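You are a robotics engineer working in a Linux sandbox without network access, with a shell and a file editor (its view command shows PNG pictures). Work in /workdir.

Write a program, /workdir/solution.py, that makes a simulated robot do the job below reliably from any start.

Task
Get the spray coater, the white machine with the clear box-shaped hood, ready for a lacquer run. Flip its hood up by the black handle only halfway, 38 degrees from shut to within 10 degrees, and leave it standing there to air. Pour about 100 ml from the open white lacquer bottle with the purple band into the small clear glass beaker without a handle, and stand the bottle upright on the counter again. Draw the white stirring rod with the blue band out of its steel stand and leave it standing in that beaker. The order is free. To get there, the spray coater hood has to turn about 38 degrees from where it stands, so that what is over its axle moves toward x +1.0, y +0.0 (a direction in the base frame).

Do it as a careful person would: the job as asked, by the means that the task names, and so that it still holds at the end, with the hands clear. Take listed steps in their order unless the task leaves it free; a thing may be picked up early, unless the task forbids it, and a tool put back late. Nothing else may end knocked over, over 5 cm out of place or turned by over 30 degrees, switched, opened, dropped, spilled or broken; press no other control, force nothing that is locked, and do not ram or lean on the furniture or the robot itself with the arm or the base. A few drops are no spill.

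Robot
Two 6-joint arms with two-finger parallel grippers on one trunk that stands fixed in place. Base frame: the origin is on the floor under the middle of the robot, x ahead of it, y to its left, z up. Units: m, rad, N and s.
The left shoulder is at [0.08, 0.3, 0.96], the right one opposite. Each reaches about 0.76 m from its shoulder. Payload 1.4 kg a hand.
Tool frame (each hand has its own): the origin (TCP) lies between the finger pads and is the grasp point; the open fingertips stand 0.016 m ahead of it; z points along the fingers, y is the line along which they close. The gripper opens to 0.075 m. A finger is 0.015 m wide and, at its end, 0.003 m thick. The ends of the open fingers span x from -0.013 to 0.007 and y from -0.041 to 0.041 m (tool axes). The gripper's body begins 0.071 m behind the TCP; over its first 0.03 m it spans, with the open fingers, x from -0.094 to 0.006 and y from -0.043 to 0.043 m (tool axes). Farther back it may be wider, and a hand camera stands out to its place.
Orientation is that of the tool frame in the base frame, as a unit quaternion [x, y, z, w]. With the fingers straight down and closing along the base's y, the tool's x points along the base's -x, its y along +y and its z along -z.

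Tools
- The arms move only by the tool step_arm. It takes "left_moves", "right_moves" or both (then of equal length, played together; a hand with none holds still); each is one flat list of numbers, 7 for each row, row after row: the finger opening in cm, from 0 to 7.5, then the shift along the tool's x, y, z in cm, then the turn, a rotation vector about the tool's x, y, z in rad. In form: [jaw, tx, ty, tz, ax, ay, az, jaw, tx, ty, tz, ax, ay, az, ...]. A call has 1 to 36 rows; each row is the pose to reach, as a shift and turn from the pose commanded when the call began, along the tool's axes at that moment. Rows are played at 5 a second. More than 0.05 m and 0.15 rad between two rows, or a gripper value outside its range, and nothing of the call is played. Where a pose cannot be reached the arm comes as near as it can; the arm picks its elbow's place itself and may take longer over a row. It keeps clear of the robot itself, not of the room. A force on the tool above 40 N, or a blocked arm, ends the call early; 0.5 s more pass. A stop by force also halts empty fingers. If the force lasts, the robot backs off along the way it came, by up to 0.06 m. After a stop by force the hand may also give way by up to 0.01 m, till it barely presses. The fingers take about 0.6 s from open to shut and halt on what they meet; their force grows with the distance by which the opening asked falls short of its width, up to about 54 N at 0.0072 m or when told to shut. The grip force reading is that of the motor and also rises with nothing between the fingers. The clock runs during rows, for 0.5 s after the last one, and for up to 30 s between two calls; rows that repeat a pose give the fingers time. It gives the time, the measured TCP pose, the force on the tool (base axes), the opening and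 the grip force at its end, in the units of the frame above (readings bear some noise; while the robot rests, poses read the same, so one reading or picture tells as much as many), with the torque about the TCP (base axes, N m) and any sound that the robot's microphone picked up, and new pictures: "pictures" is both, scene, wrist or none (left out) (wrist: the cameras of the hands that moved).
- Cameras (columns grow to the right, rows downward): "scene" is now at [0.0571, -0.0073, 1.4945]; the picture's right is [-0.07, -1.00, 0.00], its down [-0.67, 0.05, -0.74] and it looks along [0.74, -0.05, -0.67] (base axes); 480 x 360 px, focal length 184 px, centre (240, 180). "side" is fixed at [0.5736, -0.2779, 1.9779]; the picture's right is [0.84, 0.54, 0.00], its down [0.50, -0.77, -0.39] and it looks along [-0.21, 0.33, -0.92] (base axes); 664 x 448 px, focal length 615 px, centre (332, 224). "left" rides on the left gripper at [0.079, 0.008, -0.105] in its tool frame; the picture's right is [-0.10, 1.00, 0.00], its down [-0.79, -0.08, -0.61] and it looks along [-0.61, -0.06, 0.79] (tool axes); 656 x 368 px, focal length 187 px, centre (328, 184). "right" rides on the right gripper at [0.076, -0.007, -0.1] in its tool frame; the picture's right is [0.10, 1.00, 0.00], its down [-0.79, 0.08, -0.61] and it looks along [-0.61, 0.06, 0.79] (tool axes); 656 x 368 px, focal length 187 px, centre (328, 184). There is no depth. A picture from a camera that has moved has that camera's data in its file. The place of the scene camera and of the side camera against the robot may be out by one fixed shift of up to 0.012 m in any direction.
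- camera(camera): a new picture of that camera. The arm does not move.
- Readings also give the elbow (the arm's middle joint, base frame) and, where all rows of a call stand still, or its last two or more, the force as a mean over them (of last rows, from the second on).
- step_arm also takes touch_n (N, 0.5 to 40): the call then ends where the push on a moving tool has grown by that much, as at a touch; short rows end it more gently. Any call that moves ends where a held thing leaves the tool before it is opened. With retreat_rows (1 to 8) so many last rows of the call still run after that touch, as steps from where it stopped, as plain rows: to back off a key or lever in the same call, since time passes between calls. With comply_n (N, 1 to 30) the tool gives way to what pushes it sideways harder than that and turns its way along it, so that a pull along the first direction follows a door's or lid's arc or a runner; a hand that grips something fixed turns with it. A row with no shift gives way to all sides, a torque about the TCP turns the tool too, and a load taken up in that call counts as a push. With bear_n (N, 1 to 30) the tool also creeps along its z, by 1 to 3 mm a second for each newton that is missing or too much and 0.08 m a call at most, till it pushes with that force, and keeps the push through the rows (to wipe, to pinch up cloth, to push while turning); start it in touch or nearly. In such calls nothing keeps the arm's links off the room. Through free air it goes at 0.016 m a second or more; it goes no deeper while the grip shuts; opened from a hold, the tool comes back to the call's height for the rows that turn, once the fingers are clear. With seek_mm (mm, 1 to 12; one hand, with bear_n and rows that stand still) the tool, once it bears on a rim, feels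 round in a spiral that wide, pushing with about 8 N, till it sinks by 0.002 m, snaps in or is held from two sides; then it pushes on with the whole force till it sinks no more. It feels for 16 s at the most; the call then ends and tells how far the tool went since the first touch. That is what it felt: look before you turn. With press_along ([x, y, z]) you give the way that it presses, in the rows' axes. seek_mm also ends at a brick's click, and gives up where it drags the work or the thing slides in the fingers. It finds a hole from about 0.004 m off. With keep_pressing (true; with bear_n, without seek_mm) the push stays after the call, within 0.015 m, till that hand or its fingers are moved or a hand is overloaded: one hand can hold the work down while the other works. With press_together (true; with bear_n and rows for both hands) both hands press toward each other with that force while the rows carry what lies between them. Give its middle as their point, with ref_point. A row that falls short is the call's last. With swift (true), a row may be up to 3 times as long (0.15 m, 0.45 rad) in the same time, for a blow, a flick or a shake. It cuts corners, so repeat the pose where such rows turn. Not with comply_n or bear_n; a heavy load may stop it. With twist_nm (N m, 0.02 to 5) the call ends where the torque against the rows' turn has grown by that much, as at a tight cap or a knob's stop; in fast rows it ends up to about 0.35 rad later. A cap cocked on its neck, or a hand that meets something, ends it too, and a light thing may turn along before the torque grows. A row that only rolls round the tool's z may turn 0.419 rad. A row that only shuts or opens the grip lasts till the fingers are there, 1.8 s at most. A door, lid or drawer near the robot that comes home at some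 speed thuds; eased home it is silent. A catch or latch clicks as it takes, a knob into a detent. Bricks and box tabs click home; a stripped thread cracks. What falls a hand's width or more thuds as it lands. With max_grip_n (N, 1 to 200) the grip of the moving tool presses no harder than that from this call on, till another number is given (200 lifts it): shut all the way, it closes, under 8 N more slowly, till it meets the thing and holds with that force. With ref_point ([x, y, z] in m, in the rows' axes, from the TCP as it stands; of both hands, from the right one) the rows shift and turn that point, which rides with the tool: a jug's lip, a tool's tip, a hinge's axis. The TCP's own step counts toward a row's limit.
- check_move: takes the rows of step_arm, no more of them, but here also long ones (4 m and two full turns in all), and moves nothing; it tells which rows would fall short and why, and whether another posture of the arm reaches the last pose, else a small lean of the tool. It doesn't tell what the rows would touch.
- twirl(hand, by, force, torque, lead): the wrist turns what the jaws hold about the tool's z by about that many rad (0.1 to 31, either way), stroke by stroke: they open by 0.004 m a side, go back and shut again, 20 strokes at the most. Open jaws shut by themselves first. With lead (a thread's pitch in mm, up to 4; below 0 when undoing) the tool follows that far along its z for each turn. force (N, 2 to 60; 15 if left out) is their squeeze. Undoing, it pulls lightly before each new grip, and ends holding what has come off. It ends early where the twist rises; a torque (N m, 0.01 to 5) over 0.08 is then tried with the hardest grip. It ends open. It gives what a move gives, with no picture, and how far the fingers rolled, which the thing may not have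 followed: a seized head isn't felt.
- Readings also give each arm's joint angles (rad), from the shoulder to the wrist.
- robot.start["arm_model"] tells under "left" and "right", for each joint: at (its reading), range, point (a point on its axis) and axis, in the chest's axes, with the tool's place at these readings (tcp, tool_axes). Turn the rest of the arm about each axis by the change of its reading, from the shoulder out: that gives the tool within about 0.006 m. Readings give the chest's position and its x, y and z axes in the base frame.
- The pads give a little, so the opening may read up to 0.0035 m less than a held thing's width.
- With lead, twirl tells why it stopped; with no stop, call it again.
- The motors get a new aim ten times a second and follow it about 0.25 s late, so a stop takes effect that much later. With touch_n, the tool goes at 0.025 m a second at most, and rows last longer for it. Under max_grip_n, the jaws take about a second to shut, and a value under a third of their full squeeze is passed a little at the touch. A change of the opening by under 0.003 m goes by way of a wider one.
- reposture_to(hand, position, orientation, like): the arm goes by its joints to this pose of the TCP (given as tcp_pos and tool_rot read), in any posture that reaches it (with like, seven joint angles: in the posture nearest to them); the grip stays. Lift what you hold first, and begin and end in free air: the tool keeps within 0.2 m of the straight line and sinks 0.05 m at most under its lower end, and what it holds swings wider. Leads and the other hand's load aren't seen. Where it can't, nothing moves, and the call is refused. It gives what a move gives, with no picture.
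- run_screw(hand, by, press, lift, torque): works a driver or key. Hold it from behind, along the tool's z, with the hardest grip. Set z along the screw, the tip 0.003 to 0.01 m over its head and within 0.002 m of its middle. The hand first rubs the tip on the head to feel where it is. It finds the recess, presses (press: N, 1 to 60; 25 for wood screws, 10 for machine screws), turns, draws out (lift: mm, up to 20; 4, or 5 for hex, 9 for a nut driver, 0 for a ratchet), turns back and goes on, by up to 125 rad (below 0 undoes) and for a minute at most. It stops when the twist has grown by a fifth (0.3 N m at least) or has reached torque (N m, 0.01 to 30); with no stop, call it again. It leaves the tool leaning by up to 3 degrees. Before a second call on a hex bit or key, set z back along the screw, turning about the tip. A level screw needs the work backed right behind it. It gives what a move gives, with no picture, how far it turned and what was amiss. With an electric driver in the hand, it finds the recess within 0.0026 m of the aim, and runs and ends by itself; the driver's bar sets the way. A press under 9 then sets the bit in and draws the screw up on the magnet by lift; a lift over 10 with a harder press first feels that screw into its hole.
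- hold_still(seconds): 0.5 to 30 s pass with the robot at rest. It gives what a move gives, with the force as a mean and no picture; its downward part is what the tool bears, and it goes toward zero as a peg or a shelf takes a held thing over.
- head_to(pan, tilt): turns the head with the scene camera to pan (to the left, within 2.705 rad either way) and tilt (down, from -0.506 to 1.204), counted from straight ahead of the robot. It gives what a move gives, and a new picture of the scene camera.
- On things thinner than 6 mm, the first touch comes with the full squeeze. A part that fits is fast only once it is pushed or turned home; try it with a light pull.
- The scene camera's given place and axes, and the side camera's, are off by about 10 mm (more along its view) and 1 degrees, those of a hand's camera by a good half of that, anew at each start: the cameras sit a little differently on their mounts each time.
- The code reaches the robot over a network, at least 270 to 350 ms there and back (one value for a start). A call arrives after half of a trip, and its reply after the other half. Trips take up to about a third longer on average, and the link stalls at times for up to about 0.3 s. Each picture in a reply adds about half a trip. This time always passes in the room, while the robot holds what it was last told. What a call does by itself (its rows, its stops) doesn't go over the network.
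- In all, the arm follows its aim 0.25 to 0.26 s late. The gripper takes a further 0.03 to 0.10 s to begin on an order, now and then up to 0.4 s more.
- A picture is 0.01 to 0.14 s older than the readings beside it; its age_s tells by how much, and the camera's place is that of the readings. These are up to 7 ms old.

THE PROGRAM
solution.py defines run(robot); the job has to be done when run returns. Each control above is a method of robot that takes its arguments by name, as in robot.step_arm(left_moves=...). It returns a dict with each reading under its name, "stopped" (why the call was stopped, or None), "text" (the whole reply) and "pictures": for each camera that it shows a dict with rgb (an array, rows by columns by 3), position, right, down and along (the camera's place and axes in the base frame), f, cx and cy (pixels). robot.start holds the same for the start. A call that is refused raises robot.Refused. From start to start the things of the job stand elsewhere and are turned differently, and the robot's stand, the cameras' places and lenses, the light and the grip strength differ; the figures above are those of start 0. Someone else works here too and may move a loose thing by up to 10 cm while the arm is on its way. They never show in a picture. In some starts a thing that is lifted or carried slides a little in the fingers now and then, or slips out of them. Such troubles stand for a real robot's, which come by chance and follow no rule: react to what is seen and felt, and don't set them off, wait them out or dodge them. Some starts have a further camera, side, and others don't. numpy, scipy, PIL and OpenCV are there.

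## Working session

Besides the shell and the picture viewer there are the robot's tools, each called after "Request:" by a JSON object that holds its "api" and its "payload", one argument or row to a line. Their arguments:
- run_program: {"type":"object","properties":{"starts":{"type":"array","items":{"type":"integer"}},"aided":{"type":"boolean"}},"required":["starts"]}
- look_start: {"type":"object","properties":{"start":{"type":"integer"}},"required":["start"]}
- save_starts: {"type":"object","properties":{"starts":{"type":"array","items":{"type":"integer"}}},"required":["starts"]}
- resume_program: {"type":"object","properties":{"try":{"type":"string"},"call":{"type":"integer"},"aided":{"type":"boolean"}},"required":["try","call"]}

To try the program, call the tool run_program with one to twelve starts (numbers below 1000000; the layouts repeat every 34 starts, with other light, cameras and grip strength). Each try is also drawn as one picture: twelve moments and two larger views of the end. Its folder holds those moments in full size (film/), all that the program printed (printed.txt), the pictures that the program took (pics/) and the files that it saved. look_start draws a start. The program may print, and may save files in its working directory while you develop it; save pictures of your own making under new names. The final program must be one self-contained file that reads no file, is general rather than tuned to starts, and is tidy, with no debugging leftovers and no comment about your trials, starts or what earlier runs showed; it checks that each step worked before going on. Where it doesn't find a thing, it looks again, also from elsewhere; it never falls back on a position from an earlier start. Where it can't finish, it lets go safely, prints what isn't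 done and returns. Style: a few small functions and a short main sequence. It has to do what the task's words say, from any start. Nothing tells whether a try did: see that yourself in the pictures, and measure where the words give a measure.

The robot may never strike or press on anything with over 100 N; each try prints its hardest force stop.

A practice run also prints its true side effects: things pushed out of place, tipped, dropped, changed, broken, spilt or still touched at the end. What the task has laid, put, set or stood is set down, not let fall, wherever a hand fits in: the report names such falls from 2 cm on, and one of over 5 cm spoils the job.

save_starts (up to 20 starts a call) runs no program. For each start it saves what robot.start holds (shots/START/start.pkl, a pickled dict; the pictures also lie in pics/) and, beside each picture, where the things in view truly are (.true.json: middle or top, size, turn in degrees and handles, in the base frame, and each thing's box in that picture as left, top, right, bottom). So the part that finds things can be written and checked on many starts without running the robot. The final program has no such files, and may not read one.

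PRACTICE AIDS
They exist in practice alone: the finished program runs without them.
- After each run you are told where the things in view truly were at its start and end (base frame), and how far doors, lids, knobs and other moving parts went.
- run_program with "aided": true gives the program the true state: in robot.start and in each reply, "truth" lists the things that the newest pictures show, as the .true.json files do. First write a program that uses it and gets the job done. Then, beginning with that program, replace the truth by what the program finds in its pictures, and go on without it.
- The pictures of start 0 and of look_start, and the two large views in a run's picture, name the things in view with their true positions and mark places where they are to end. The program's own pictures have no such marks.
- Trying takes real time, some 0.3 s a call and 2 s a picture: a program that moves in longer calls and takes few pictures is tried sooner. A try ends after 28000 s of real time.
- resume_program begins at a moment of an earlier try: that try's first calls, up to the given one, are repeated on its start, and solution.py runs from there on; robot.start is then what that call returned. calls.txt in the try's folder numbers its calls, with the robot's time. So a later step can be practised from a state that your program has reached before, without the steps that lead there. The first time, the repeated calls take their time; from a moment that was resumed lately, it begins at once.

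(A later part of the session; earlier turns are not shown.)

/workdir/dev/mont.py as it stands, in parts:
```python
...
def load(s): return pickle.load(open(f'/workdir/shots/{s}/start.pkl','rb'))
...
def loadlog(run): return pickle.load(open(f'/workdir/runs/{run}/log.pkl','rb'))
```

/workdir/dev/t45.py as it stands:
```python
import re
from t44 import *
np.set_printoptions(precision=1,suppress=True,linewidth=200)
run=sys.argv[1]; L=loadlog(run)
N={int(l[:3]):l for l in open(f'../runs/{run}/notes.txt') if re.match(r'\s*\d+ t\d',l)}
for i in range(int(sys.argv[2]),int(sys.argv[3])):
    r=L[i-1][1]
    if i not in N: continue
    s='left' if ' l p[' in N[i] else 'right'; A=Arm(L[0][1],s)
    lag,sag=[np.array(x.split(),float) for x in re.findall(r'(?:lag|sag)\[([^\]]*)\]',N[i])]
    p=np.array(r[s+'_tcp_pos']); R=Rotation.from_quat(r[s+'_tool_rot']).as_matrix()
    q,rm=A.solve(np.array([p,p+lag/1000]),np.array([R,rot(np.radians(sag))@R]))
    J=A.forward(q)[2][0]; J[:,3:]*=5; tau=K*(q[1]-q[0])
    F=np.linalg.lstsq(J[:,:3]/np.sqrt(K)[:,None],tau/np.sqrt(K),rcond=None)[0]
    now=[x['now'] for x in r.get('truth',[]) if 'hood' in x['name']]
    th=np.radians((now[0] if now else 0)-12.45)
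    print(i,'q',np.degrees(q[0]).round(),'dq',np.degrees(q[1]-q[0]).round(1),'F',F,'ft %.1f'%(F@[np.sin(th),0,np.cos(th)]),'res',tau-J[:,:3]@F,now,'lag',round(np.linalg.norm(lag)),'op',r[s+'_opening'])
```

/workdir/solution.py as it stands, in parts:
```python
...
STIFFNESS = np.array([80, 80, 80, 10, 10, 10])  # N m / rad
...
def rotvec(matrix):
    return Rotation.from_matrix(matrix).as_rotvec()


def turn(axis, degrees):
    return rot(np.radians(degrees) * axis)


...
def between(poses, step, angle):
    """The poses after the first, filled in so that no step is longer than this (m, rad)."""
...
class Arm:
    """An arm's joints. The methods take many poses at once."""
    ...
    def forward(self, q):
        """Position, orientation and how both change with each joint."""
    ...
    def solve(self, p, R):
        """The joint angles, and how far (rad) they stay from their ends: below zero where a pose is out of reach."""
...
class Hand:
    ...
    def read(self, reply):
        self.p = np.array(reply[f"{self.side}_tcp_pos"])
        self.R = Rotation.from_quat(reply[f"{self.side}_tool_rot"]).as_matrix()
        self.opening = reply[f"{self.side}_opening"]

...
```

```bash
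cd /workdir/dev; sed -n '14,200p' ../runs/010_start0/notes.txt | cut -c1-170 | grep -v "^      hood"; python3 t45.py 010_start0 15 38; sed -n '14,200p' ../runs/010_start26/notes.txt| cut -c1-170; python3 t45.py 010_start26 15 24
```

```text
      coater 0.63
      spot hood 0.66 -0.3
      spot rod 0.58 [442.2 177.  900. ]
      spot beaker 0.74 [473.4  59.5 900. ]
      spot bottle 0.58 [ 430.9 -146.   900. ]
      plan reach the handle ['left', (24, 12), (15, -12), 90] room 31
      plan move [] room 39
 10 t26 raise_hood/travel/move l p[ 488   40 1114] lag[ 4 -4 -1] sag[-0.5 -0.2 -0.4] op35.2 
 11 t27 raise_hood/look/picture l p[ 489   39 1114] lag[ 3 -3 -1] sag[-0.2  0.1 -0.3] op35.2 
      coater 0.58
      look left shift [-20.6  -0.6   3.8] twist [-4.6 -4.2  0.2]
 12 t30 raise_hood/move l p[ 558   67 1104] lag[ 3 -1 -2] sag[ 0.  -0.1  0. ] op35.2 
 13 t31 raise_hood/look/picture l p[ 558   67 1104] lag[ 3 -1 -2] sag[ 0.  -0.1  0. ] op35.2 
      coater 0.49
      look left shift [-20.1   0.2   4.9] twist [-4.2 -4.8  0.1]
 14 t34 raise_hood/move l p[ 607   89 1092] lag[ 3  0 -3] sag[ 0.   0.2 -0.2] op35.2 
 15 t37 raise_hood/set_jaw l p[ 608   89 1092] lag[ 2  0 -3] sag[ 0.3  0.3 -0.1] op9.3 
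 16 t40 raise_hood/swing_hood/press l p[ 607   87 1094] lag[-12   4  56] sag[-2.6 -6.6  1.3] op9.3 
 17 t41 raise_hood/swing_hood/press l p[ 607   87 1094] lag[-13   4  63] sag[-3.2 -7.5  1.4] op9.3 
 18 t42 raise_hood/swing_hood/press l p[ 606   87 1095] lag[-15   5  69] sag[-3.6 -8.3  1.6] op9.3 
 19 t44 raise_hood/swing_hood/press l p[ 606   87 1097] lag[-16   5  75] sag[-4.4 -9.3  1.6] op9.3 
 20 t45 raise_hood/swing_hood/press l p[ 605   87 1101] lag[-18   6  78] sag[ -4.8 -10.    1.9] op9.3 
 21 t46 raise_hood/swing_hood/press l p[ 603   87 1113] lag[-17   7  75] sag[-4.9 -9.9  1.7] op9.3 
 22 t48 raise_hood/swing_hood/press l p[ 600   88 1135] lag[-14   7  66] sag[-5.4 -9.1  0.9] op9.4 
 23 t49 raise_hood/swing_hood/press l p[ 600   87 1149] lag[-11   7  71] sag[-5.9 -9.4 -1.3] op9.4 
 24 t51 raise_hood/swing_hood/press l p[ 601   88 1166] lag[-9  5 66] sag[-5.8 -8.9 -1.8] op9.4 
 25 t52 raise_hood/swing_hood/press l p[ 603   89 1175] lag[-7  4 69] sag[-5.5 -9.6 -3.1] op9.4 
 26 t54 raise_hood/swing_hood/press l p[ 603   89 1183] lag[-6  4 70] sag[-5.4 -9.8 -3.5] op9.3 
 27 t55 raise_hood/swing_hood/press l p[ 604   88 1193] lag[-6  4 68] sag[-5.2 -9.6 -4.2] op9.3 
 28 t56 raise_hood/swing_hood/press l p[ 607   88 1206] lag[-6  4 64] sag[-4.8 -8.9 -4.3] op9.3 
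 29 t57 raise_hood/swing_hood/press l p[ 609   88 1215] lag[-4  4 63] sag[-4.4 -8.7 -4.7] op9.3 
 30 t58 raise_hood/swing_hood/press l p[ 612   88 1230] lag[-4  4 55] sag[-3.9 -8.5 -4.1] op9.3 
 31 t60 raise_hood/swing_hood/press l p[ 616   87 1246] lag[-4  4 47] sag[-3.4 -7.8 -3.2] op9.3 
 32 t61 raise_hood/swing_hood/press l p[ 621   86 1257] lag[-2  4 45] sag[-2.6 -7.2 -3.5] op9.3 
 33 t62 raise_hood/swing_hood/press l p[ 625   86 1268] lag[-2  4 41] sag[-2.2 -6.8 -3.7] op9.2 
 34 t64 raise_hood/swing_hood/press l p[ 631   85 1279] lag[-3  5 37] sag[-1.8 -6.4 -3.6] op9.2 
 35 t65 raise_hood/swing_hood/press l p[ 644   80 1269] lag[-11  10  56] sag[-3.3 -8.8 -3.4] op9.2 
 36 t66 raise_hood/swing_hood/press l p[ 632   87 1313] lag[-1  3 11] sag[-0.6 -1.4 -0.8] op9.0 
 37 t68 raise_hood/swing_hood/press l p[ 637   84 1294] lag[-6  9 19] sag[-1.2 -2.5  0.6] op8.9 
 38 t70 raise_hood/let_go/set_jaw l p[ 632   90 1306] lag[-1  3  6] sag[-0.2 -0.8  0.4] op35.0 
 39 t72 raise_hood/let_go/move l p[ 572   65 1264] lag[-7  3 14] sag[-1.2 -1.5  0.3] op34.6 
      plan move [] room 27
 40 t76 raise_hood/survey/park/travel/move l p[ 272  398 1075] lag[0 1 1] sag[-0.1 -0.1 -0.5] op34.6 
 41 t77 raise_hood/survey/park/look/picture l p[ 272  398 1074] lag[0 0 2] sag[-0.1 -0.1 -0.5] op34.6 
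      coater 0.45
      look left shift [-1.3  6.3  5.2] twist [ 0.6 -3.1  2.4]
      coater 0.64
      spot hood 0.75 26.7
      spot rod 0.58 [442.9 177.  900. ]
      spot beaker 0.74 [473.7  59.2 900. ]
      spot bottle 0.58 [ 431.7 -146.2  900. ]
cpu 14
15 q [ 37.  46.  54.  18. 150. -76.] dq [-0.1  0.5 -0.2 -0.1 -0.2 -0.3] F [ 1.   0.1 -0.3] ft -0.5 res [ 0.1  0.4 -0.4 -0.   0.1 -0.1] [-0.0] lag 4 op 0.0093
16 q [ 38.  46.  55.  16. 151. -77.] dq [ 0.6 -4.  -1.2 -3.7  2.6 -2.4] F [-2.1 -1.1  8.1] ft 8.3 res [-0.1 -1.   1.1  0.1 -0.2 -0.1] [0.0] lag 57 op 0.0093
17 q [ 38.  46.  55.  16. 151. -77.] dq [ 0.7 -4.2 -2.  -4.   2.7 -2.5] F [-1.8 -1.3  9.2] ft 9.3 res [-0.1 -0.8  0.4  0.2 -0.2 -0.1] [0.1] lag 64 op 0.0093
18 q [ 38.  46.  55.  16. 151. -77.] dq [ 0.8 -4.7 -1.9 -4.6  3.  -2.8] F [-2.2 -1.4 10.1] ft 10.3 res [-0.1 -1.   0.8  0.2 -0.2 -0.1] [0.3] lag 71 op 0.0093
19 q [ 38.  46.  55.  16. 151. -77.] dq [ 0.9 -5.  -2.3 -5.3  3.1 -2.8] F [-1.7 -1.7 11. ] ft 11.2 res [-0.1 -0.9  0.7  0.2 -0.2 -0. ] [0.5] lag 77 op 0.0093
20 q [ 38.  45.  55.  16. 151. -78.] dq [ 0.9 -5.3 -1.9 -6.2  3.5 -3. ] F [-2.2 -1.7 11.5] ft 11.7 res [-0.1 -1.1  1.3  0.  -0.2 -0.1] [1.2] lag 80 op 0.0093
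21 q [ 38.  44.  55.  15. 151. -78.] dq [ 0.8 -5.1 -1.7 -6.9  3.  -3.2] F [-1.5 -1.6 11.1] ft 11.2 res [-0.1 -1.   1.5 -0.1 -0.2 -0.1] [3.4] lag 77 op 0.0093
22 q [ 38.  42.  56.  11. 151. -81.] dq [ 0.5 -4.3 -1.9 -6.3  1.6 -2.3] F [-0.3 -1.2  9.9] ft 9.9 res [-0.1 -0.7  0.9 -0.  -0.1  0. ] [7.4] lag 68 op 0.0094
23 q [ 38.  41.  57.   7. 150. -84.] dq [ 0.1 -4.7 -1.9 -6.7 -1.1 -2.7] F [ 2.3 -1.4 10.8] ft 10.6 res [-0.2 -1.3  1.3  0.1 -0.2  0. ] [9.8] lag 72 op 0.0094
24 q [ 38.  40.  58.   4. 149. -86.] dq [ 0.  -3.6 -3.  -5.7 -1.7 -2. ] F [ 3.2 -1.4 10. ] ft 10.1 res [-0.1 -0.3 -0.4  0.3 -0.1  0.1] [12.8] lag 67 op 0.0094
25 q [ 38.  39.  57.   4. 148. -88.] dq [-0.2 -3.7 -2.5 -7.3 -3.2 -3.1] F [ 5.3 -1.7 10.6] ft 10.8 res [-0.1 -0.5  0.3  0.1 -0.1 -0. ] [14.5] lag 69 op 0.0094
26 q [ 38.  39.  57.   3. 148. -89.] dq [-0.3 -3.3 -3.1 -7.3 -3.8 -3.1] F [ 6.5 -1.7 10.9] ft 11.2 res [-0.  -0.1 -0.4  0.2 -0.1 -0. ] [16.0] lag 70 op 0.0093
27 q [ 37.  39.  55.   2. 147. -90.] dq [-0.5 -3.5 -2.4 -7.2 -4.7 -2.9] F [ 6.6 -1.6 10.6] ft 11.1 res [-0.1 -0.7  0.5  0.2 -0.1 -0. ] [17.7] lag 68 op 0.0093
28 q [ 37.  39.  55.  -0. 146. -92.] dq [-0.5 -3.2 -2.6 -6.  -4.9 -2.2] F [ 6.5 -1.4  9.9] ft 10.7 res [-0.1 -0.5 -0.2  0.3 -0.1  0.1] [20.0] lag 64 op 0.0093
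29 q [ 37.  39.  54.  -1. 145. -94.] dq [-0.7 -2.6 -3.4 -5.2 -5.6 -2. ] F [ 8.1 -1.3 10.1] ft 11.2 res [-0.   0.  -1.3  0.4 -0.1  0.1] [21.7] lag 63 op 0.0093
30 q [ 37.  39.  51.  -0. 143. -94.] dq [-0.7 -2.2 -2.1 -6.5 -5.  -2.2] F [ 7.5 -1.1  8.8] ft 10.2 res [-0.  -0.1  0.   0.  -0.   0. ] [24.4] lag 55 op 0.0093
31 q [ 36.  40.  48.  -0. 141. -96.] dq [-0.6 -1.6 -1.8 -6.4 -4.  -2. ] F [ 6.8 -0.9  7.6] ft 9.0 res [ 0.1  0.3 -0.1 -0.1  0.1 -0. ] [27.3] lag 47 op 0.0093
32 q [ 36.  41.  44.   0. 140. -97.] dq [-0.9 -0.9 -2.9 -5.  -4.6 -2. ] F [ 8.5 -0.9  7.8] ft 9.9 res [ 0.1  0.9 -1.8  0.1  0.1 -0. ] [29.4] lag 45 op 0.0093
33 q [ 36.  43.  39.   1. 139. -99.] dq [-0.9 -1.2 -1.8 -5.1 -4.9 -1.8] F [ 8.2 -0.7  7.3] ft 9.6 res [ 0.   0.3 -0.5  0.   0.  -0. ] [31.3] lag 41 op 0.0092
34 q [  35.   47.   31.    4.  138. -100.] dq [-1.  -2.1  0.7 -6.  -4.9 -1.7] F [ 7.2 -0.5  6.6] ft 8.8 res [-0.1 -1.2  2.6 -0.2 -0.1 -0. ] [33.6] lag 37 op 0.0092
35 q [  35.   53.   20.   10.  137. -100.] dq [-0.9 -3.2  0.1 -7.2 -4.7 -1.8] F [ 6.9 -0.5  8.6] ft 10.6 res [-0.1 -1.3  2.4 -0.1 -0.1  0. ] [35.8] lag 58 op 0.0092
36 q [  34.   47.   29.   -1.  133. -102.] dq [-0.4  0.3 -2.2  0.4 -1.2  0.1] F [2.6 0.  2.2] ft 3.1 res [ 0.   0.9 -2.5  0.3  0.   0.1] [35.8] lag 11 op 0.009
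37 q [  34.   50.   25.    3.  135. -102.] dq [-0.4 -0.4 -1.8 -1.   0.1 -0.6] F [0.6 0.7 2.3] ft 2.4 res [ 0.   0.7 -1.7  0.2  0.  -0. ] [35.9] lag 22 op 0.0089
      coater 0.56
      spot hood 0.64 -0.1
      spot bottle 0.46 [ 535.2 -185.5  900. ]
      spot beaker 0.51 [589.   22.2 900. ]
      spot rod 0.52 [505.8 101.8 900. ]
      plan reach the handle ['right', (24, 12), (0, -24), -90] room 18
      plan move [] room 38
 10 t26 raise_hood/travel/move r p[ 552  -68 1118] lag[0 0 0] sag[-0.4 -0.1 -0.3] op34.9 
 11 t27 raise_hood/look/picture r p[ 552  -68 1119] lag[0 0 0] sag[-0.4 -0.  -0.4] op34.9 
      coater 0.45
      look right shift [ 15.2 -13.3  -4.5] twist [-6.   2.3 -1. ]
 12 t29 raise_hood/move r p[ 584  -77 1117] lag[ 2  0 -5] sag[0.1 0.8 0.2] op34.9 
 13 t30 raise_hood/look/picture r p[ 584  -77 1117] lag[ 2  0 -5] sag[0.1 0.8 0.2] op34.9 
      coater 0.44
      look right shift [ 14.6 -10.7  -5.4] twist [-5.9  2.6 -0.7]
 14 t33 raise_hood/move r p[ 636 -102 1102] lag[ 3  0 -5] sag[-0.6  1.2  0.3] op34.9 
 15 t37 raise_hood/set_jaw r p[ 638 -102 1106] lag[ 1  0 -9] sag[ 0.   1.3 -0.1] op9.4 
 16 t39 raise_hood/swing_hood/press r p[ 636 -100 1112] lag[-12  -4  58] sag[ 3.7 -7.4 -0.9] op9.4 
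      hood 0.9 push 7.6
 17 t41 raise_hood/swing_hood/press r p[ 636 -100 1113] lag[-13  -4  68] sag[ 4.3 -8.7 -0.7] op9.4 
      hood 1.1 push 8.5
 18 t42 raise_hood/swing_hood/press r p[ 636 -100 1114] lag[-15  -5  75] sag[ 4.9 -9.6 -1. ] op9.4 
      hood 1.3 push 9.5
 19 t43 raise_hood/swing_hood/press r p[ 635 -100 1115] lag[-17  -5  82] sag[  5.4 -10.8  -0.8] op9.4 
      hood 1.4 push 10.4
 20 t45 raise_hood/swing_hood/press r p[ 635 -100 1117] lag[-19  -6  88] sag[  6.  -11.5  -0.8] op9.4 
      hood 1.9 push 11.2
 21 t46 raise_hood/swing_hood/press r p[ 635  -99 1115] lag[-21  -8  99] sag[  7.1 -13.9  -1.6] op9.4 stopped in row 2 (right hand): the arm was blocked (hand on somethin
 22 t48 raise_hood/swing_hood/press r p[ 635 -100 1115] lag[-3 -2 22] sag[ 2.  -3.  -0.7] op9.4 
 23 t50 raise_hood/let_go/set_jaw r p[ 635 -100 1122] lag[-3 -2 15] sag[ 1.  -1.2 -0.3] op35.7 
 24 t52 raise_hood/let_go/move r p[ 568  -69 1129] lag[-1 -1 -1] sag[0.5 0.6 0.8] op35.4 
cpu 11
15 q [ 34.  48.  51.  10. 145. -73.] dq [-0.1  0.8 -0.7  1.9 -0.2  1.2] F [ 0.2 -0.1 -1.1] ft -1.2 res [-0.   0.5 -1.4  0.2  0.   0.2] [-0.0] lag 9 op 0.0094
16 q [ 34.  47.  52.   7. 145. -74.] dq [ 0.5 -3.8 -1.3 -4.3  1.6 -1.5] F [-2.4  0.7  7.4] ft 7.8 res [-0.2 -0.9  0.9  0.1 -0.2  0. ] [0.0] lag 59 op 0.0094
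17 q [ 34.  46.  54.   5. 145. -75.] dq [ 0.6 -4.1 -2.1 -5.1  1.5 -2.1] F [-1.9  1.   8.7] ft 8.9 res [-0.1 -0.7  0.4  0.2 -0.2  0. ] [0.1] lag 69 op 0.0094
18 q [ 34.  45.  55.   4. 145. -75.] dq [ 0.6 -4.4 -2.6 -5.4  1.8 -2.1] F [-2.3  1.   9.6] ft 9.9 res [-0.1 -0.5 -0.1  0.2 -0.1  0. ] [0.1] lag 77 op 0.0094
19 q [ 34.  45.  55.   5. 145. -75.] dq [ 0.8 -5.  -2.2 -6.9  1.8 -2.6] F [-2.4  1.3 10.5] ft 10.8 res [-0.1 -0.9  0.9  0.1 -0.2 -0. ] [0.2] lag 84 op 0.0094
20 q [ 34.  45.  55.   4. 145. -76.] dq [ 0.8 -5.4 -2.6 -7.   1.8 -2.6] F [-2.6  1.3 11.3] ft 11.6 res [-0.2 -0.9  0.7  0.2 -0.2  0. ] [0.6] lag 90 op 0.0094
21 q [ 34.  45.  56.   4. 144. -76.] dq [ 0.8 -5.7 -2.7 -9.7  2.6 -3.2] F [-2.3  1.4 12.7] ft 12.9 res [-0.1 -0.6  1.  -0.1 -0.1 -0. ] [1.1] lag 102 op 0.0094
22 q [ 34.  46.  53.   7. 145. -75.] dq [ 0.1 -1.  -1.5 -0.9  0.8  0.3] F [-0.4  0.1  2.8] ft 2.8 res [-0.   0.2 -1.   0.2 -0.   0.2] [1.1] lag 22 op 0.0094
23 q [ 34.  46.  53.   5. 145. -75.] dq [ 0.  -0.9 -1.3  0.9  0.3  0.4] F [-0.8 -0.   1.9] ft 2.0 res [-0.1 -0.  -1.1  0.4 -0.1  0.1] [-0.0] lag 15 op 0.0357
```

```bash
cd /workdir/dev; sed -n '10,22p' ../runs/010_start26/calls.txt | cut -c1-200; python3 - <<'EOF'
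from mont import *
L=loadlog('010_start26'); print(L[20][1]['text'][:1500]); print(L[19][1]['text'][:300])
EOF
```

```text
10 27.1 s step_arm
11 29.3 s step_arm
12 30.4 s step_arm
13 33.3 s step_arm
14 36.6 s step_arm
15 39.2 s step_arm
16 40.7 s step_arm
17 42.0 s step_arm
18 43.3 s step_arm
19 44.6 s step_arm
20 46.4 s step_arm
21 48.1 s step_arm
22 49.8 s step_arm
t: 46.4
left_tcp_pos: [0.2516, 0.4016, 1.0792]
left_tool_rot: [0.121, 0.918, -0.047, 0.376]
left_force: [0.6, 0.0, -0.2]
left_moment: [0.0, 0.0, -0.01]
left_opening: 0.0753
left_finger_force: 0.0
left_joint angles: [-0.845, -0.463, 0.0, 1.866, 1.318, 0.895, -0.956]
left_elbow: [-0.0062, 0.2258, 1.1957]
right_tcp_pos: [0.6349, -0.0992, 1.1148]
right_tool_rot: [-0.424, 0.631, -0.527, 0.381]
right_force: [-2.2, -1.5, -1.8]
right_moment: [0.07, -0.18, 0.13]
right_opening: 0.0094
right_finger_force: 14.7
right_joint angles: [0.6, 0.778, 0.0, 0.979, 0.079, 2.508, -1.321]
right_elbow: [0.2286, -0.1839, 1.1481]
right joints allow a turn about the tool's z of: [3.316, -0.698]
chest position: [-0.0001, -0.0, 0.96]
chest axes: [[1.0, 0.0, -0.0001], [0.0, 1.0, 0.0], [0.0001, 0.0, 1.0]]
head pan, tilt: [0.002, 0.799]
stops so far: 1
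stopped in row 2 (right hand): the arm was blocked (hand on something outside); the commanded pose is now the measured one
t: 44.6
left_tcp_pos: [0.2516, 0.4016, 1.0792]
left_tool_rot: [0.121, 0.917, -0.047, 0.377]
left_force: [0.6, -1.7, -1.6]
left_moment: [0.06, 0.01, 0.04]
left_opening: 0.0753
left_finger_force: 0.0
left_joint angles: [-0.846, -0.463, 0.0, 1.866, 1.318, 0.895, -0.956]
left_elbow: [-0.0062, 0.2258, 1.
```

```bash
cd /workdir/dev; cat > x2.py <<'EOF'

def run(robot):
    st0=pickle.load(open('/workdir/shots/26/start.pkl','rb'))
    arm=Arm(st0,'right'); out=[]
    def rd(r): return np.array(r['right_tcp_pos']),Rotation.from_quat(r['right_tool_rot']).as_matrix()
    p0,R0=rd(robot.start); aim=[p0+np.array([1,0,-9])/1000,turn(Y,1.3)@R0]
    def go(q,S,n=2):
        p,R=aim; way=between([(p,R),(q,S)],0.02,0.07)+[(q,S)]*n
        r=robot.step_arm(right_moves=[float(v) for a,B in way for v in (0,*100*(a-p)@R,*rotvec(R.T@B))],max_grip_n=40)
        aim[:]=rd(r) if r['stopped'] else (q,S)
        return r
    q0=arm.solve(p0[None],R0[None])[0]
    J=arm.forward(q0)[2][0,:,:3]
    for name,F in (('down',(0,0,-1)),('down+pull',(-1.2,-.3,-1)),('down+push',(1.5,.6,-1)),('side',(-.3,1,-.4))):
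        for f in np.arange(4,26,1.):
            q=q0+J@np.array(F)*f/STIFFNESS
            p,R,_=arm.forward(q); r=go(p[0],R[0]); a,A=rd(r); qa=arm.solve(a[None],A[None])[0]
            out.append(f'{name} {f} dq {np.degrees(q-qa)[0]} lag {1000*np.linalg.norm(p[0]-a):.0f} sag {np.degrees(np.linalg.norm(rotvec(R[0]@A.T))):.1f} F {r["right_force"]} {(r["stopped"] or "")[:50]}')
            if r['stopped']: break
        go(p0,R0)
    open('notes.txt','w').write('\n'.join(out))
EOF
cat s/*.py devlog.py x2.py > ../solution.py
```

```text
(no output)
```

Request:
{"api": "resume_program", "payload": {
  "try": "010_start26",
  "call": 14
}}

```text
start 26: the program ran to its end; ended at 137 s after 64 calls; force stops 0; side effects: coater lid is still touched; picture: runs/011_start26/film.png
truly, at the start (base frame, m): spray coater hood middle [0.777, -0.08, 1.112], turned to -0.0 degrees (shut 0.0, open 75.0); lacquer bottle middle [0.523, -0.169, 0.994], turned -116.0 degrees; lab beaker middle [0.58, 0.035, 0.947], turned 175.0 degrees; wash counter top [0.55, -0.25, 0.9], turned -90.0 degrees; stirring rod middle [0.495, 0.114, 1.008], turned -180.0 degrees; potting mould middle [0.55, 0.422, 0.925], turned -90.0 degrees; stirring rod stand middle [0.495, 0.114, 0.937], turned -180.0 degrees; vacuum chamber pump switch middle [0.683, 0.402, 0.943], turned to -7.0 degrees (shut -7.0, open 7.0); vacuum chamber power switch middle [0.683, 0.446, 0.943], turned to -7.0 degrees (shut -7.0, open 7.0); measuring jug middle [0.55, 0.582, 0.972], turned -90.0 degrees; spray coater power switch middle [0.653, 0.052, 0.946], turned to -7.0 degrees (shut -7.0, open 7.0); spray coater start button middle [0.654, 0.004, 0.946], slid to -0.0 (shut 0.0, open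 0.003); wash cupboard third door middle [0.46, -0.275, 0.493], turned to 0.0 degrees (shut 0.0, open 95.0); wash cupboard second door middle [0.46, 0.215, 0.493], turned to 0.0 degrees (shut 0.0, open 95.0); ultraviolet curing box power switch middle [0.763, -0.461, 1.048], turned to -7.0 degrees (shut -7.0, open 7.0); vacuum chamber vent valve middle [0.794, 0.215, 1.035], turned to 0.0 degrees (shut 0.0, open 90.0)
truly, at the end (base frame, m): spray coater hood middle [0.777, -0.08, 1.112], turned to -0.0 degrees (shut 0.0, open 75.0); lacquer bottle middle [0.523, -0.169, 0.994], turned -116.0 degrees; lab beaker middle [0.58, 0.035, 0.947], turned 175.0 degrees; wash counter top [0.55, -0.25, 0.9], turned -90.0 degrees; stirring rod middle [0.495, 0.114, 1.008], turned -180.0 degrees; spray coater stop button middle [0.654, -0.046, 0.946], slid to -0.0 (shut 0.0, open 0.003); spray coater start button middle [0.654, 0.004, 0.946], slid to -0.0 (shut 0.0, open 0.003); spray coater nozzle middle [0.829, -0.01, 1.121], slid to 0.0 (shut 0.0, open 0.14); spray coater power switch middle [0.653, 0.052, 0.946], turned to -7.0 degrees (shut -7.0, open 7.0); spray coater dip tube middle [0.85, -0.3, 1.122], slid to 0.21 (shut 0.0, open 0.21); stirring rod stand middle [0.495, 0.114, 0.937], turned -180.0 degrees; potting mould middle [0.55, 0.422, 0.925], turned -90.0 degrees; vacuum chamber vent valve middle [0.794, 0.215, 1.035], turned to 0.0 degrees (shut 0.0, open 90.0); measuring jug middle [0.55, 0.582, 0.972], turned -90.0 degrees; ultraviolet curing box power switch middle [0.763, -0.461, 1.048], turned to -7.0 degrees (shut -7.0, open 7.0)
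truly, parts that move: spray coater hood turns from 0 (shut) to 75 (open) degrees: -0 at the start, -0 to -0 on the way, -0 at the end; vacuum chamber pump switch turns from -7 (shut) to 7 (open) degrees: -7 at the start, -7 to -7 on the way, -7 at the end; vacuum chamber power switch turns from -7 (shut) to 7 (open) degrees: -7 at the start, -7 to -7 on the way, -7 at the end; spray coater power switch turns from -7 (shut) to 7 (open) degrees: -7 at the start, -7 to -7 on the way, -7 at the end; spray coater start button slides from 0 (shut) to 3 (open) mm: -0 at the start, -0 to -0 on the way, -0 at the end; wash cupboard third door turns from 0 (shut) to 95 (open) degrees: 0 at the start, 0 to 0 on the way, 0 at the end; wash cupboard second door turns from 0 (shut) to 95 (open) degrees: 0 at the start, 0 to 0 on the way, 0 at the end; ultraviolet curing box power switch turns from -7 (shut) to 7 (open) degrees: -7 at the start, -7 to -7 on the way, -7 at the end
```

```bash
cd /workdir/dev; awk '{k=$1} k!=prev && NR>1 {print l2; print l1} {l2=l1; l1=$0; prev=k} END{print l2; print l1}' ../runs/011_start26/notes.txt; echo; grep "^down " ../runs/011_start26/notes.txt | tail -8
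```

```text
down 15.0 dq [-0.1  6.   3.3 10.3 -3.2  4.3] lag 110 sag 16.8 F [-1.6, -2.1, 12.3] 
down 16.0 dq [-0.1  7.   3.2 12.3 -4.5  5.4] lag 125 sag 19.0 F [2.0, 1.3, 2.6] stopped in row 3 (right hand): the arm was blocked
down+pull 24.0 dq [ 0.5  6.4  6.3 24.  13.9  7.6] lag 129 sag 32.9 F [24.5, 6.5, 20.9] 
down+pull 25.0 dq [ 0.6  6.7  6.5 25.  14.5  7.9] lag 132 sag 34.2 F [22.4, 3.1, 21.5] 
down+push 14.0 dq [  0.1   7.3   3.6   2.5 -19.8   3.3] lag 143 sag 22.9 F [-15.7, -5.4, 16.9] 
down+push 15.0 dq [  0.2   8.1   4.1   3.1 -23.7   4.1] lag 163 sag 27.0 F [-1.5, 0.1, 0.8] stopped in row 3 (right hand): the arm was blocked
side 15.0 dq [ 5.9  3.7  0.   3.8 -9.1  2.9] lag 103 sag 15.5 F [2.0, -14.0, 6.6] 
side 16.0 dq [  7.    4.3  -0.4   4.4 -10.8   3.4] lag 120 sag 18.2 F [3.1, -0.6, 0.5] stopped in row 3 (right hand): the arm was blocked

down 9.0 dq [-0.   3.8  1.8  6.3 -1.8  2.6] lag 67 sag 10.1 F [0.1, -1.3, 8.5] 
down 10.0 dq [-0.1  4.   2.4  6.8 -2.1  2.9] lag 74 sag 11.2 F [-3.7, -2.3, 7.2] 
down 11.0 dq [-0.1  4.3  2.6  7.6 -2.4  3.1] lag 81 sag 12.4 F [-2.8, -3.2, 7.9] 
down 12.0 dq [-0.1  4.7  2.9  8.3 -2.7  3.4] lag 89 sag 13.6 F [-3.7, -2.0, 9.9] 
down 13.0 dq [-0.1  5.2  2.9  9.3 -2.9  3.8] lag 96 sag 14.8 F [3.4, 2.3, 12.3] 
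down 14.0 dq [-0.1  5.5  3.1  9.9 -3.1  4.1] lag 103 sag 15.8 F [2.0, 2.5, 13.8] 
down 15.0 dq [-0.1  6.   3.3 10.3 -3.2  4.3] lag 110 sag 16.8 F [-1.6, -2.1, 12.3] 
down 16.0 dq [-0.1  7.   3.2 12.3 -4.5  5.4] lag 125 sag 19.0 F [2.0, 1.3, 2.6] stopped in row 3 (right hand): the arm was blocked
```

```bash
cd /workdir/dev; python3 - <<'EOF'
s=open('x2.py').read()
a=s.index("    for name,F in")
s=s[:a]+'''    def probe(name,F,f,n,steps=None):
        q=q0+J@np.array(F)*f/STIFFNESS
        p,R,_=arm.forward(q); a0=aim[0].copy(); rows=len(between([tuple(aim),(p[0],R[0])],0.02,0.07)); r=go(p[0],R[0],n); a,A=rd(r); qa=arm.solve(a[None],A[None])[0]
        out.append(f'{name} {f} rows {rows}+{n} dq {np.degrees(q-qa)[0]} lag {1000*np.linalg.norm(p[0]-a):.0f} sag {np.degrees(np.linalg.norm(rotvec(R[0]@A.T))):.1f} p {1000*a} {(r["stopped"] or "")[:18]}')
        return r['stopped']
    C=J.T@(J/STIFFNESS[:,None]); 
    for name,F in (('down',(0,0,-1)),('minlag',np.linalg.solve(C+.0005*np.eye(3),-Z)/np.linalg.solve(C+.0005*np.eye(3),Z)[2]),('down+push',(1.5,.6,-1))):
        out.append(str(F))
        for f in np.arange(11,26,1.):
            if probe(name,F,f,12): break
        go(p0,R0)
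    for f in (17,20,25):
        probe('ramp',(0,0,-1),f,3); go(p0,R0)
    open('notes.txt','w').write('\\n'.join(out))
'''
open('x2.py','w').write(s)
EOF
cat s/*.py devlog.py x2.py > ../solution.py
```

```text
(no output)
```

Request:
{"api": "resume_program", "payload": {
  "try": "010_start26",
  "call": 14
}}

```text
start 26: the program ran to its end; ended at 131 s after 29 calls; force stops 0; side effects: coater lid is still touched; picture: runs/012_start26/film.png
truly, at the start (base frame, m): spray coater hood middle [0.777, -0.08, 1.112], turned to -0.0 degrees (shut 0.0, open 75.0); lacquer bottle middle [0.523, -0.169, 0.994], turned -116.0 degrees; lab beaker middle [0.58, 0.035, 0.947], turned 175.0 degrees; wash counter top [0.55, -0.25, 0.9], turned -90.0 degrees; stirring rod middle [0.495, 0.114, 1.008], turned -180.0 degrees; potting mould middle [0.55, 0.422, 0.925], turned -90.0 degrees; stirring rod stand middle [0.495, 0.114, 0.937], turned -180.0 degrees; vacuum chamber pump switch middle [0.683, 0.402, 0.943], turned to -7.0 degrees (shut -7.0, open 7.0); vacuum chamber power switch middle [0.683, 0.446, 0.943], turned to -7.0 degrees (shut -7.0, open 7.0); measuring jug middle [0.55, 0.582, 0.972], turned -90.0 degrees; spray coater power switch middle [0.653, 0.052, 0.946], turned to -7.0 degrees (shut -7.0, open 7.0); spray coater start button middle [0.654, 0.004, 0.946], slid to -0.0 (shut 0.0, open 0.003); wash cupboard third door middle [0.46, -0.275, 0.493], turned to 0.0 degrees (shut 0.0, open 95.0); wash cupboard second door middle [0.46, 0.215, 0.493], turned to 0.0 degrees (shut 0.0, open 95.0); ultraviolet curing box power switch middle [0.763, -0.461, 1.048], turned to -7.0 degrees (shut -7.0, open 7.0); vacuum chamber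 vent valve middle [0.794, 0.215, 1.035], turned to 0.0 degrees (shut 0.0, open 90.0)
truly, at the end (base frame, m): spray coater hood middle [0.777, -0.08, 1.112], turned to -0.0 degrees (shut 0.0, open 75.0); lacquer bottle middle [0.523, -0.169, 0.994], turned -116.0 degrees; lab beaker middle [0.58, 0.035, 0.947], turned 175.0 degrees; wash counter top [0.55, -0.25, 0.9], turned -90.0 degrees; stirring rod middle [0.495, 0.114, 1.008], turned -180.0 degrees; spray coater stop button middle [0.654, -0.046, 0.946], slid to -0.0 (shut 0.0, open 0.003); spray coater start button middle [0.654, 0.004, 0.946], slid to -0.0 (shut 0.0, open 0.003); spray coater nozzle middle [0.829, -0.01, 1.121], slid to 0.0 (shut 0.0, open 0.14); spray coater power switch middle [0.653, 0.052, 0.946], turned to -7.0 degrees (shut -7.0, open 7.0); spray coater dip tube middle [0.85, -0.3, 1.122], slid to 0.21 (shut 0.0, open 0.21); stirring rod stand middle [0.495, 0.114, 0.937], turned -180.0 degrees; potting mould middle [0.55, 0.422, 0.925], turned -90.0 degrees; vacuum chamber vent valve middle [0.794, 0.215, 1.035], turned to 0.0 degrees (shut 0.0, open 90.0); measuring jug middle [0.55, 0.582, 0.972], turned -90.0 degrees; lid middle [0.57, -0.41, 0.908], turned -180.0 degrees; ultraviolet curing box power switch middle [0.763, -0.461, 1.048], turned to -7.0 degrees (shut -7.0, open 7.0)
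truly, parts that move: spray coater hood turns from 0 (shut) to 75 (open) degrees: -0 at the start, -0 to -0 on the way, -0 at the end; vacuum chamber pump switch turns from -7 (shut) to 7 (open) degrees: -7 at the start, -7 to -7 on the way, -7 at the end; vacuum chamber power switch turns from -7 (shut) to 7 (open) degrees: -7 at the start, -7 to -7 on the way, -7 at the end; spray coater power switch turns from -7 (shut) to 7 (open) degrees: -7 at the start, -7 to -7 on the way, -7 at the end; spray coater start button slides from 0 (shut) to 3 (open) mm: -0 at the start, -0 to -0 on the way, -0 at the end; wash cupboard third door turns from 0 (shut) to 95 (open) degrees: 0 at the start, 0 to 0 on the way, 0 at the end; wash cupboard second door turns from 0 (shut) to 95 (open) degrees: 0 at the start, 0 to 0 on the way, 0 at the end; ultraviolet curing box power switch turns from -7 (shut) to 7 (open) degrees: -7 at the start, -7 to -7 on the way, -7 at the end
```

```bash
cd /workdir/dev; cat ../runs/012_start26/notes.txt
```

```text
(0, 0, -1)
down 11.0 rows 4+12 dq [-0.1  4.2  3.1  7.1 -2.4  2.8] lag 82 sag 12.5 p [ 639.4  -98.7 1101.5] 
down 12.0 rows 1+12 dq [-0.1  4.6  3.2  7.9 -2.7  3.1] lag 89 sag 13.6 p [ 639.4  -98.5 1100.8] 
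down 13.0 rows 1+12 dq [-0.1  4.9  3.6  8.4 -3.   3.3] lag 96 sag 14.7 p [ 639.4  -98.1 1100.3] 
down 14.0 rows 1+12 dq [-0.1  5.4  3.6  9.3 -3.1  3.8] lag 103 sag 15.7 p [ 639.5  -98.2 1099.4] 
down 15.0 rows 1+12 dq [-0.1  5.6  4.   9.9 -3.6  4.1] lag 110 sag 16.9 p [ 639.5  -97.9 1099. ] 
down 16.0 rows 1+12 dq [-0.1  6.1  4.2 10.6 -3.7  4.3] lag 118 sag 18.0 p [ 639.4  -97.7 1098.5] 
down 17.0 rows 1+12 dq [-0.1  7.2  4.  12.7 -4.8  5.4] lag 133 sag 20.3 p [ 638.  -100.2 1106.3] stopped in row 13 
[-0.3 -0.1 -1. ]
minlag 11.0 rows 5+12 dq [-0.2  4.3  2.1  8.7  0.3  3.4] lag 77 sag 12.6 p [ 638.7  -99.2 1101.3] 
minlag 12.0 rows 1+12 dq [-0.2  4.6  2.6  9.1  0.2  3.6] lag 83 sag 13.5 p [ 638.6  -99.4 1100.2] 
minlag 13.0 rows 1+12 dq [-0.2  4.9  2.9  9.9  0.1  3.9] lag 90 sag 14.7 p [ 638.8  -99.4 1099.9] 
minlag 14.0 rows 1+12 dq [-0.2  5.4  2.8 10.7  0.3  4.1] lag 97 sag 15.8 p [ 638.8  -99.4 1099.1] 
minlag 15.0 rows 1+12 dq [-0.2  5.9  2.8 12.   0.3  4.6] lag 103 sag 17.2 p [ 638.9  -99.1 1098.8] 
minlag 16.0 rows 1+12 dq [-0.2  6.1  3.6 11.9  0.3  4.6] lag 110 sag 18.1 p [ 638.9  -98.9 1098.3] 
minlag 17.0 rows 1+12 dq [-0.3  6.5  3.3 13.6  0.1  5.2] lag 117 sag 19.6 p [ 638.9  -98.7 1097.9] 
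minlag 18.0 rows 1+12 dq [-0.3  7.1  3.  15.   0.2  5.6] lag 123 sag 20.8 p [ 638.9  -98.8 1096.6] 
minlag 19.0 rows 1+12 dq [-0.3  7.6  3.7 17.2 -1.1  6.8] lag 138 sag 23.4 p [ 638.1 -100.4 1105.9] stopped in row 13 
(1.5, 0.6, -1)
down+push 11.0 rows 7+12 dq [  0.1   6.6   1.3   2.9 -14.7   2.8] lag 112 sag 17.3 p [ 640.3  -93.7 1100.1] 
down+push 12.0 rows 1+12 dq [  0.2   7.2   1.6   2.7 -15.9   2.9] lag 122 sag 18.7 p [ 640.4  -93.2 1099.8] 
down+push 13.0 rows 1+12 dq [  0.2   7.3   2.9   1.8 -17.4   2.8] lag 132 sag 20.3 p [ 640.9  -92.7 1098.9] 
down+push 14.0 rows 1+12 dq [  0.3   8.8   1.5   4.7 -21.    4.3] lag 153 sag 24.5 p [ 637.6  -98.4 1106.3] stopped in row 13 
ramp 17 rows 7+3 dq [-0.2  7.4  3.4 12.9 -4.4  5.5] lag 133 sag 20.2 p [ 637.7  -98.9 1105.9] stopped in row 10 
ramp 20 rows 8+3 dq [-0.2  8.5  4.3 15.6 -5.5  6.5] lag 155 sag 24.2 p [ 638.4  -99.1 1105.8] stopped in row 11 
ramp 25 rows 10+3 dq [-0.1 12.1  3.1 20.1 -5.   8. ] lag 193 sag 30.0 p [ 637.8  -98.2 1105.7] stopped in row 13 
```

```bash
cd /workdir/dev; python3 - <<'EOF'
from mont import *
np.set_printoptions(precision=1,suppress=True,linewidth=200)
L=loadlog('010_start0')
for i in range(30,42):
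    w,r=L[i-1]; print(i,w[-22:],r['t'],np.degrees(r['left_joint angles']),np.array(r['left_tcp_pos'])*1000,r['left_force'],r['left_moment'],[(x['now'],x['handles']) for x in r.get('truth',[]) if 'hood' in x['name']], r['text'].split('stops so far')[-1][:150].replace('\n',' '))
EOF
ls ../runs/010_start0/film
```

```text
30 _hood/swing_hood/press 58.5 [ 36.7  39.1   0.   50.9  -0.6 143.3 -94.6] [ 612.    87.5 1230.1] [-10.5, 3.1, -10.1] [0.02, -0.05, 0.22] [(24.4, [[0.585, 0.07, 1.235]])] t: 58.5 left_tcp_pos: [0.612, 0.0875, 1.2301] left_tool_rot: [0.442, 0.55, 0.583, 0.403] left_force: [-10.5, 3.1, -10.1] left_moment: [0.02, -0.05, 0.
31 _hood/swing_hood/press 59.8 [ 36.2  39.6   0.   47.8  -0.1 140.9 -96.1] [ 616.4   86.8 1245.9] [-12.5, 4.9, -11.0] [0.0, -0.02, 0.19] [(27.3, [[0.589, 0.07, 1.251]])] t: 59.8 left_tcp_pos: [0.6164, 0.0868, 1.2459] left_tool_rot: [0.445, 0.536, 0.583, 0.418] left_force: [-12.5, 4.9, -11.0] left_moment: [0.0, -0.02, 0
32 _hood/swing_hood/press 61.2 [ 35.9  41.1   0.   44.1   0.1 139.9 -97.5] [ 620.6   86.5 1257.4] [-12.2, 4.2, -8.9] [-0.03, 0.08, 0.21] [(29.4, [[0.592, 0.07, 1.263]])] t: 61.2 left_tcp_pos: [0.6206, 0.0865, 1.2574] left_tool_rot: [0.441, 0.528, 0.587, 0.427] left_force: [-12.2, 4.2, -8.9] left_moment: [-0.03, 0.08, 0
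33 _hood/swing_hood/press 62.4 [ 35.5  43.2   0.   39.    1.2 139.1 -98.6] [ 624.8   86.  1268.2] [-9.3, 2.9, -7.3] [-0.01, 0.07, 0.22] [(31.3, [[0.596, 0.07, 1.273]])] t: 62.4 left_tcp_pos: [0.6248, 0.086, 1.2682] left_tool_rot: [0.437, 0.521, 0.591, 0.434] left_force: [-9.3, 2.9, -7.3] left_moment: [-0.01, 0.07, 0.2
34 _hood/swing_hood/press 63.7 [ 35.1  46.9   0.   31.    3.9 137.9 -99.8] [ 630.7   84.9 1279.4] [-2.4, -1.2, -3.0] [0.03, 0.03, 0.3] [(33.6, [[0.6, 0.07, 1.285]])] t: 63.7 left_tcp_pos: [0.6307, 0.0849, 1.2794] left_tool_rot: [0.435, 0.513, 0.594, 0.442] left_force: [-2.4, -1.2, -3.0] left_moment: [0.03, 0.03, 0.
35 _hood/swing_hood/press 65.0 [  34.6   52.8    0.    21.6    9.2  136.5 -100.6] [ 643.5   79.6 1268.8] [-4.4, -0.5, -5.9] [0.03, 0.04, 0.17] [(35.8, [[0.605, 0.07, 1.297]])] t: 65.0 left_tcp_pos: [0.6435, 0.0796, 1.2688] left_tool_rot: [0.454, 0.506, 0.593, 0.431] left_force: [-4.4, -0.5, -5.9] left_moment: [0.03, 0.04, 0.
36 _hood/swing_hood/press 66.4 [  34.2   46.8    0.    28.7   -0.8  133.  -102.1] [ 631.5   87.1 1313.4] [-0.4, -2.2, -1.7] [0.03, -0.15, 0.02] [(35.8, [[0.605, 0.07, 1.297]])] t: 66.4 left_tcp_pos: [0.6315, 0.0871, 1.3134] left_tool_rot: [0.415, 0.48, 0.597, 0.49] left_force: [-0.4, -2.2, -1.7] left_moment: [0.03, -0.15, 0.0
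37 _hood/swing_hood/press 68.1 [  34.4   49.5    0.    25.7    3.1  135.  -102.1] [ 637.1   83.8 1293.6] [3.4, -3.3, 0.7] [-0.07, 0.06, -0.01] [(35.9, [[0.605, 0.07, 1.297]])] t: 68.1 left_tcp_pos: [0.6371, 0.0838, 1.2936] left_tool_rot: [0.431, 0.492, 0.6, 0.46] left_force: [3.4, -3.3, 0.7] left_moment: [-0.07, 0.06, -0.01]
38 se_hood/let_go/set_jaw 69.7 [  34.3   48.5    0.    25.8    1.8  135.2 -102.2] [ 632.3   89.7 1306.1] [-4.6, 3.1, -4.6] [-0.06, -0.11, -0.05] [(35.8, [[0.605, 0.07, 1.297]])] t: 69.7 left_tcp_pos: [0.6323, 0.0897, 1.3061] left_tool_rot: [0.417, 0.492, 0.603, 0.47] left_force: [-4.6, 3.1, -4.6] left_mean force: [-1.09, -0.12
39 raise_hood/let_go/move 72.1 [  40.7   30.     0.    65.3  -16.6  141.1 -104. ] [ 572.4   64.9 1264.3] [2.7, -1.3, -0.5] [0.06, 0.06, -0.07] [(26.7, [[0.588, 0.07, 1.248]])] t: 72.1 left_tcp_pos: [0.5724, 0.0649, 1.2643] left_tool_rot: [0.445, 0.491, 0.599, 0.451] left_force: [2.7, -1.3, -0.5] left_moment: [0.06, 0.06, -0.
40 urvey/park/travel/move 76.2 [-37.4 -24.8   0.  106.   70.3  61.8 -45.8] [ 271.7  398.2 1074.6] [-0.4, -3.3, -3.7] [0.06, -0.05, 0.1] [(26.7, [[0.588, 0.07, 1.248]])] t: 76.2 left_tcp_pos: [0.2717, 0.3982, 1.0746] left_tool_rot: [0.129, 0.933, -0.019, 0.335] left_force: [-0.4, -3.3, -3.7] left_moment: [0.06, -0.05, 
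41 rvey/park/look/picture 77.3 [-37.5 -24.7   0.  106.   70.4  61.7 -46. ] [ 271.5  398.5 1074.4] [-0.6, -2.8, -2.3] [0.04, 0.03, 0.03] [(26.7, [[0.588, 0.07, 1.248]])] t: 77.3 left_tcp_pos: [0.2715, 0.3985, 1.0744] left_tool_rot: [0.129, 0.933, -0.019, 0.335] left_force: [-0.6, -2.8, -2.3] left_mean force: [-0.06, -2
00_0s.png
01_1s.png
02_14s.png
03_17s.png
04_31s.png
05_37s.png
06_48s.png
07_53s.png
08_64s.png
09_70s.png
10_79s.png
11_80s.png
```

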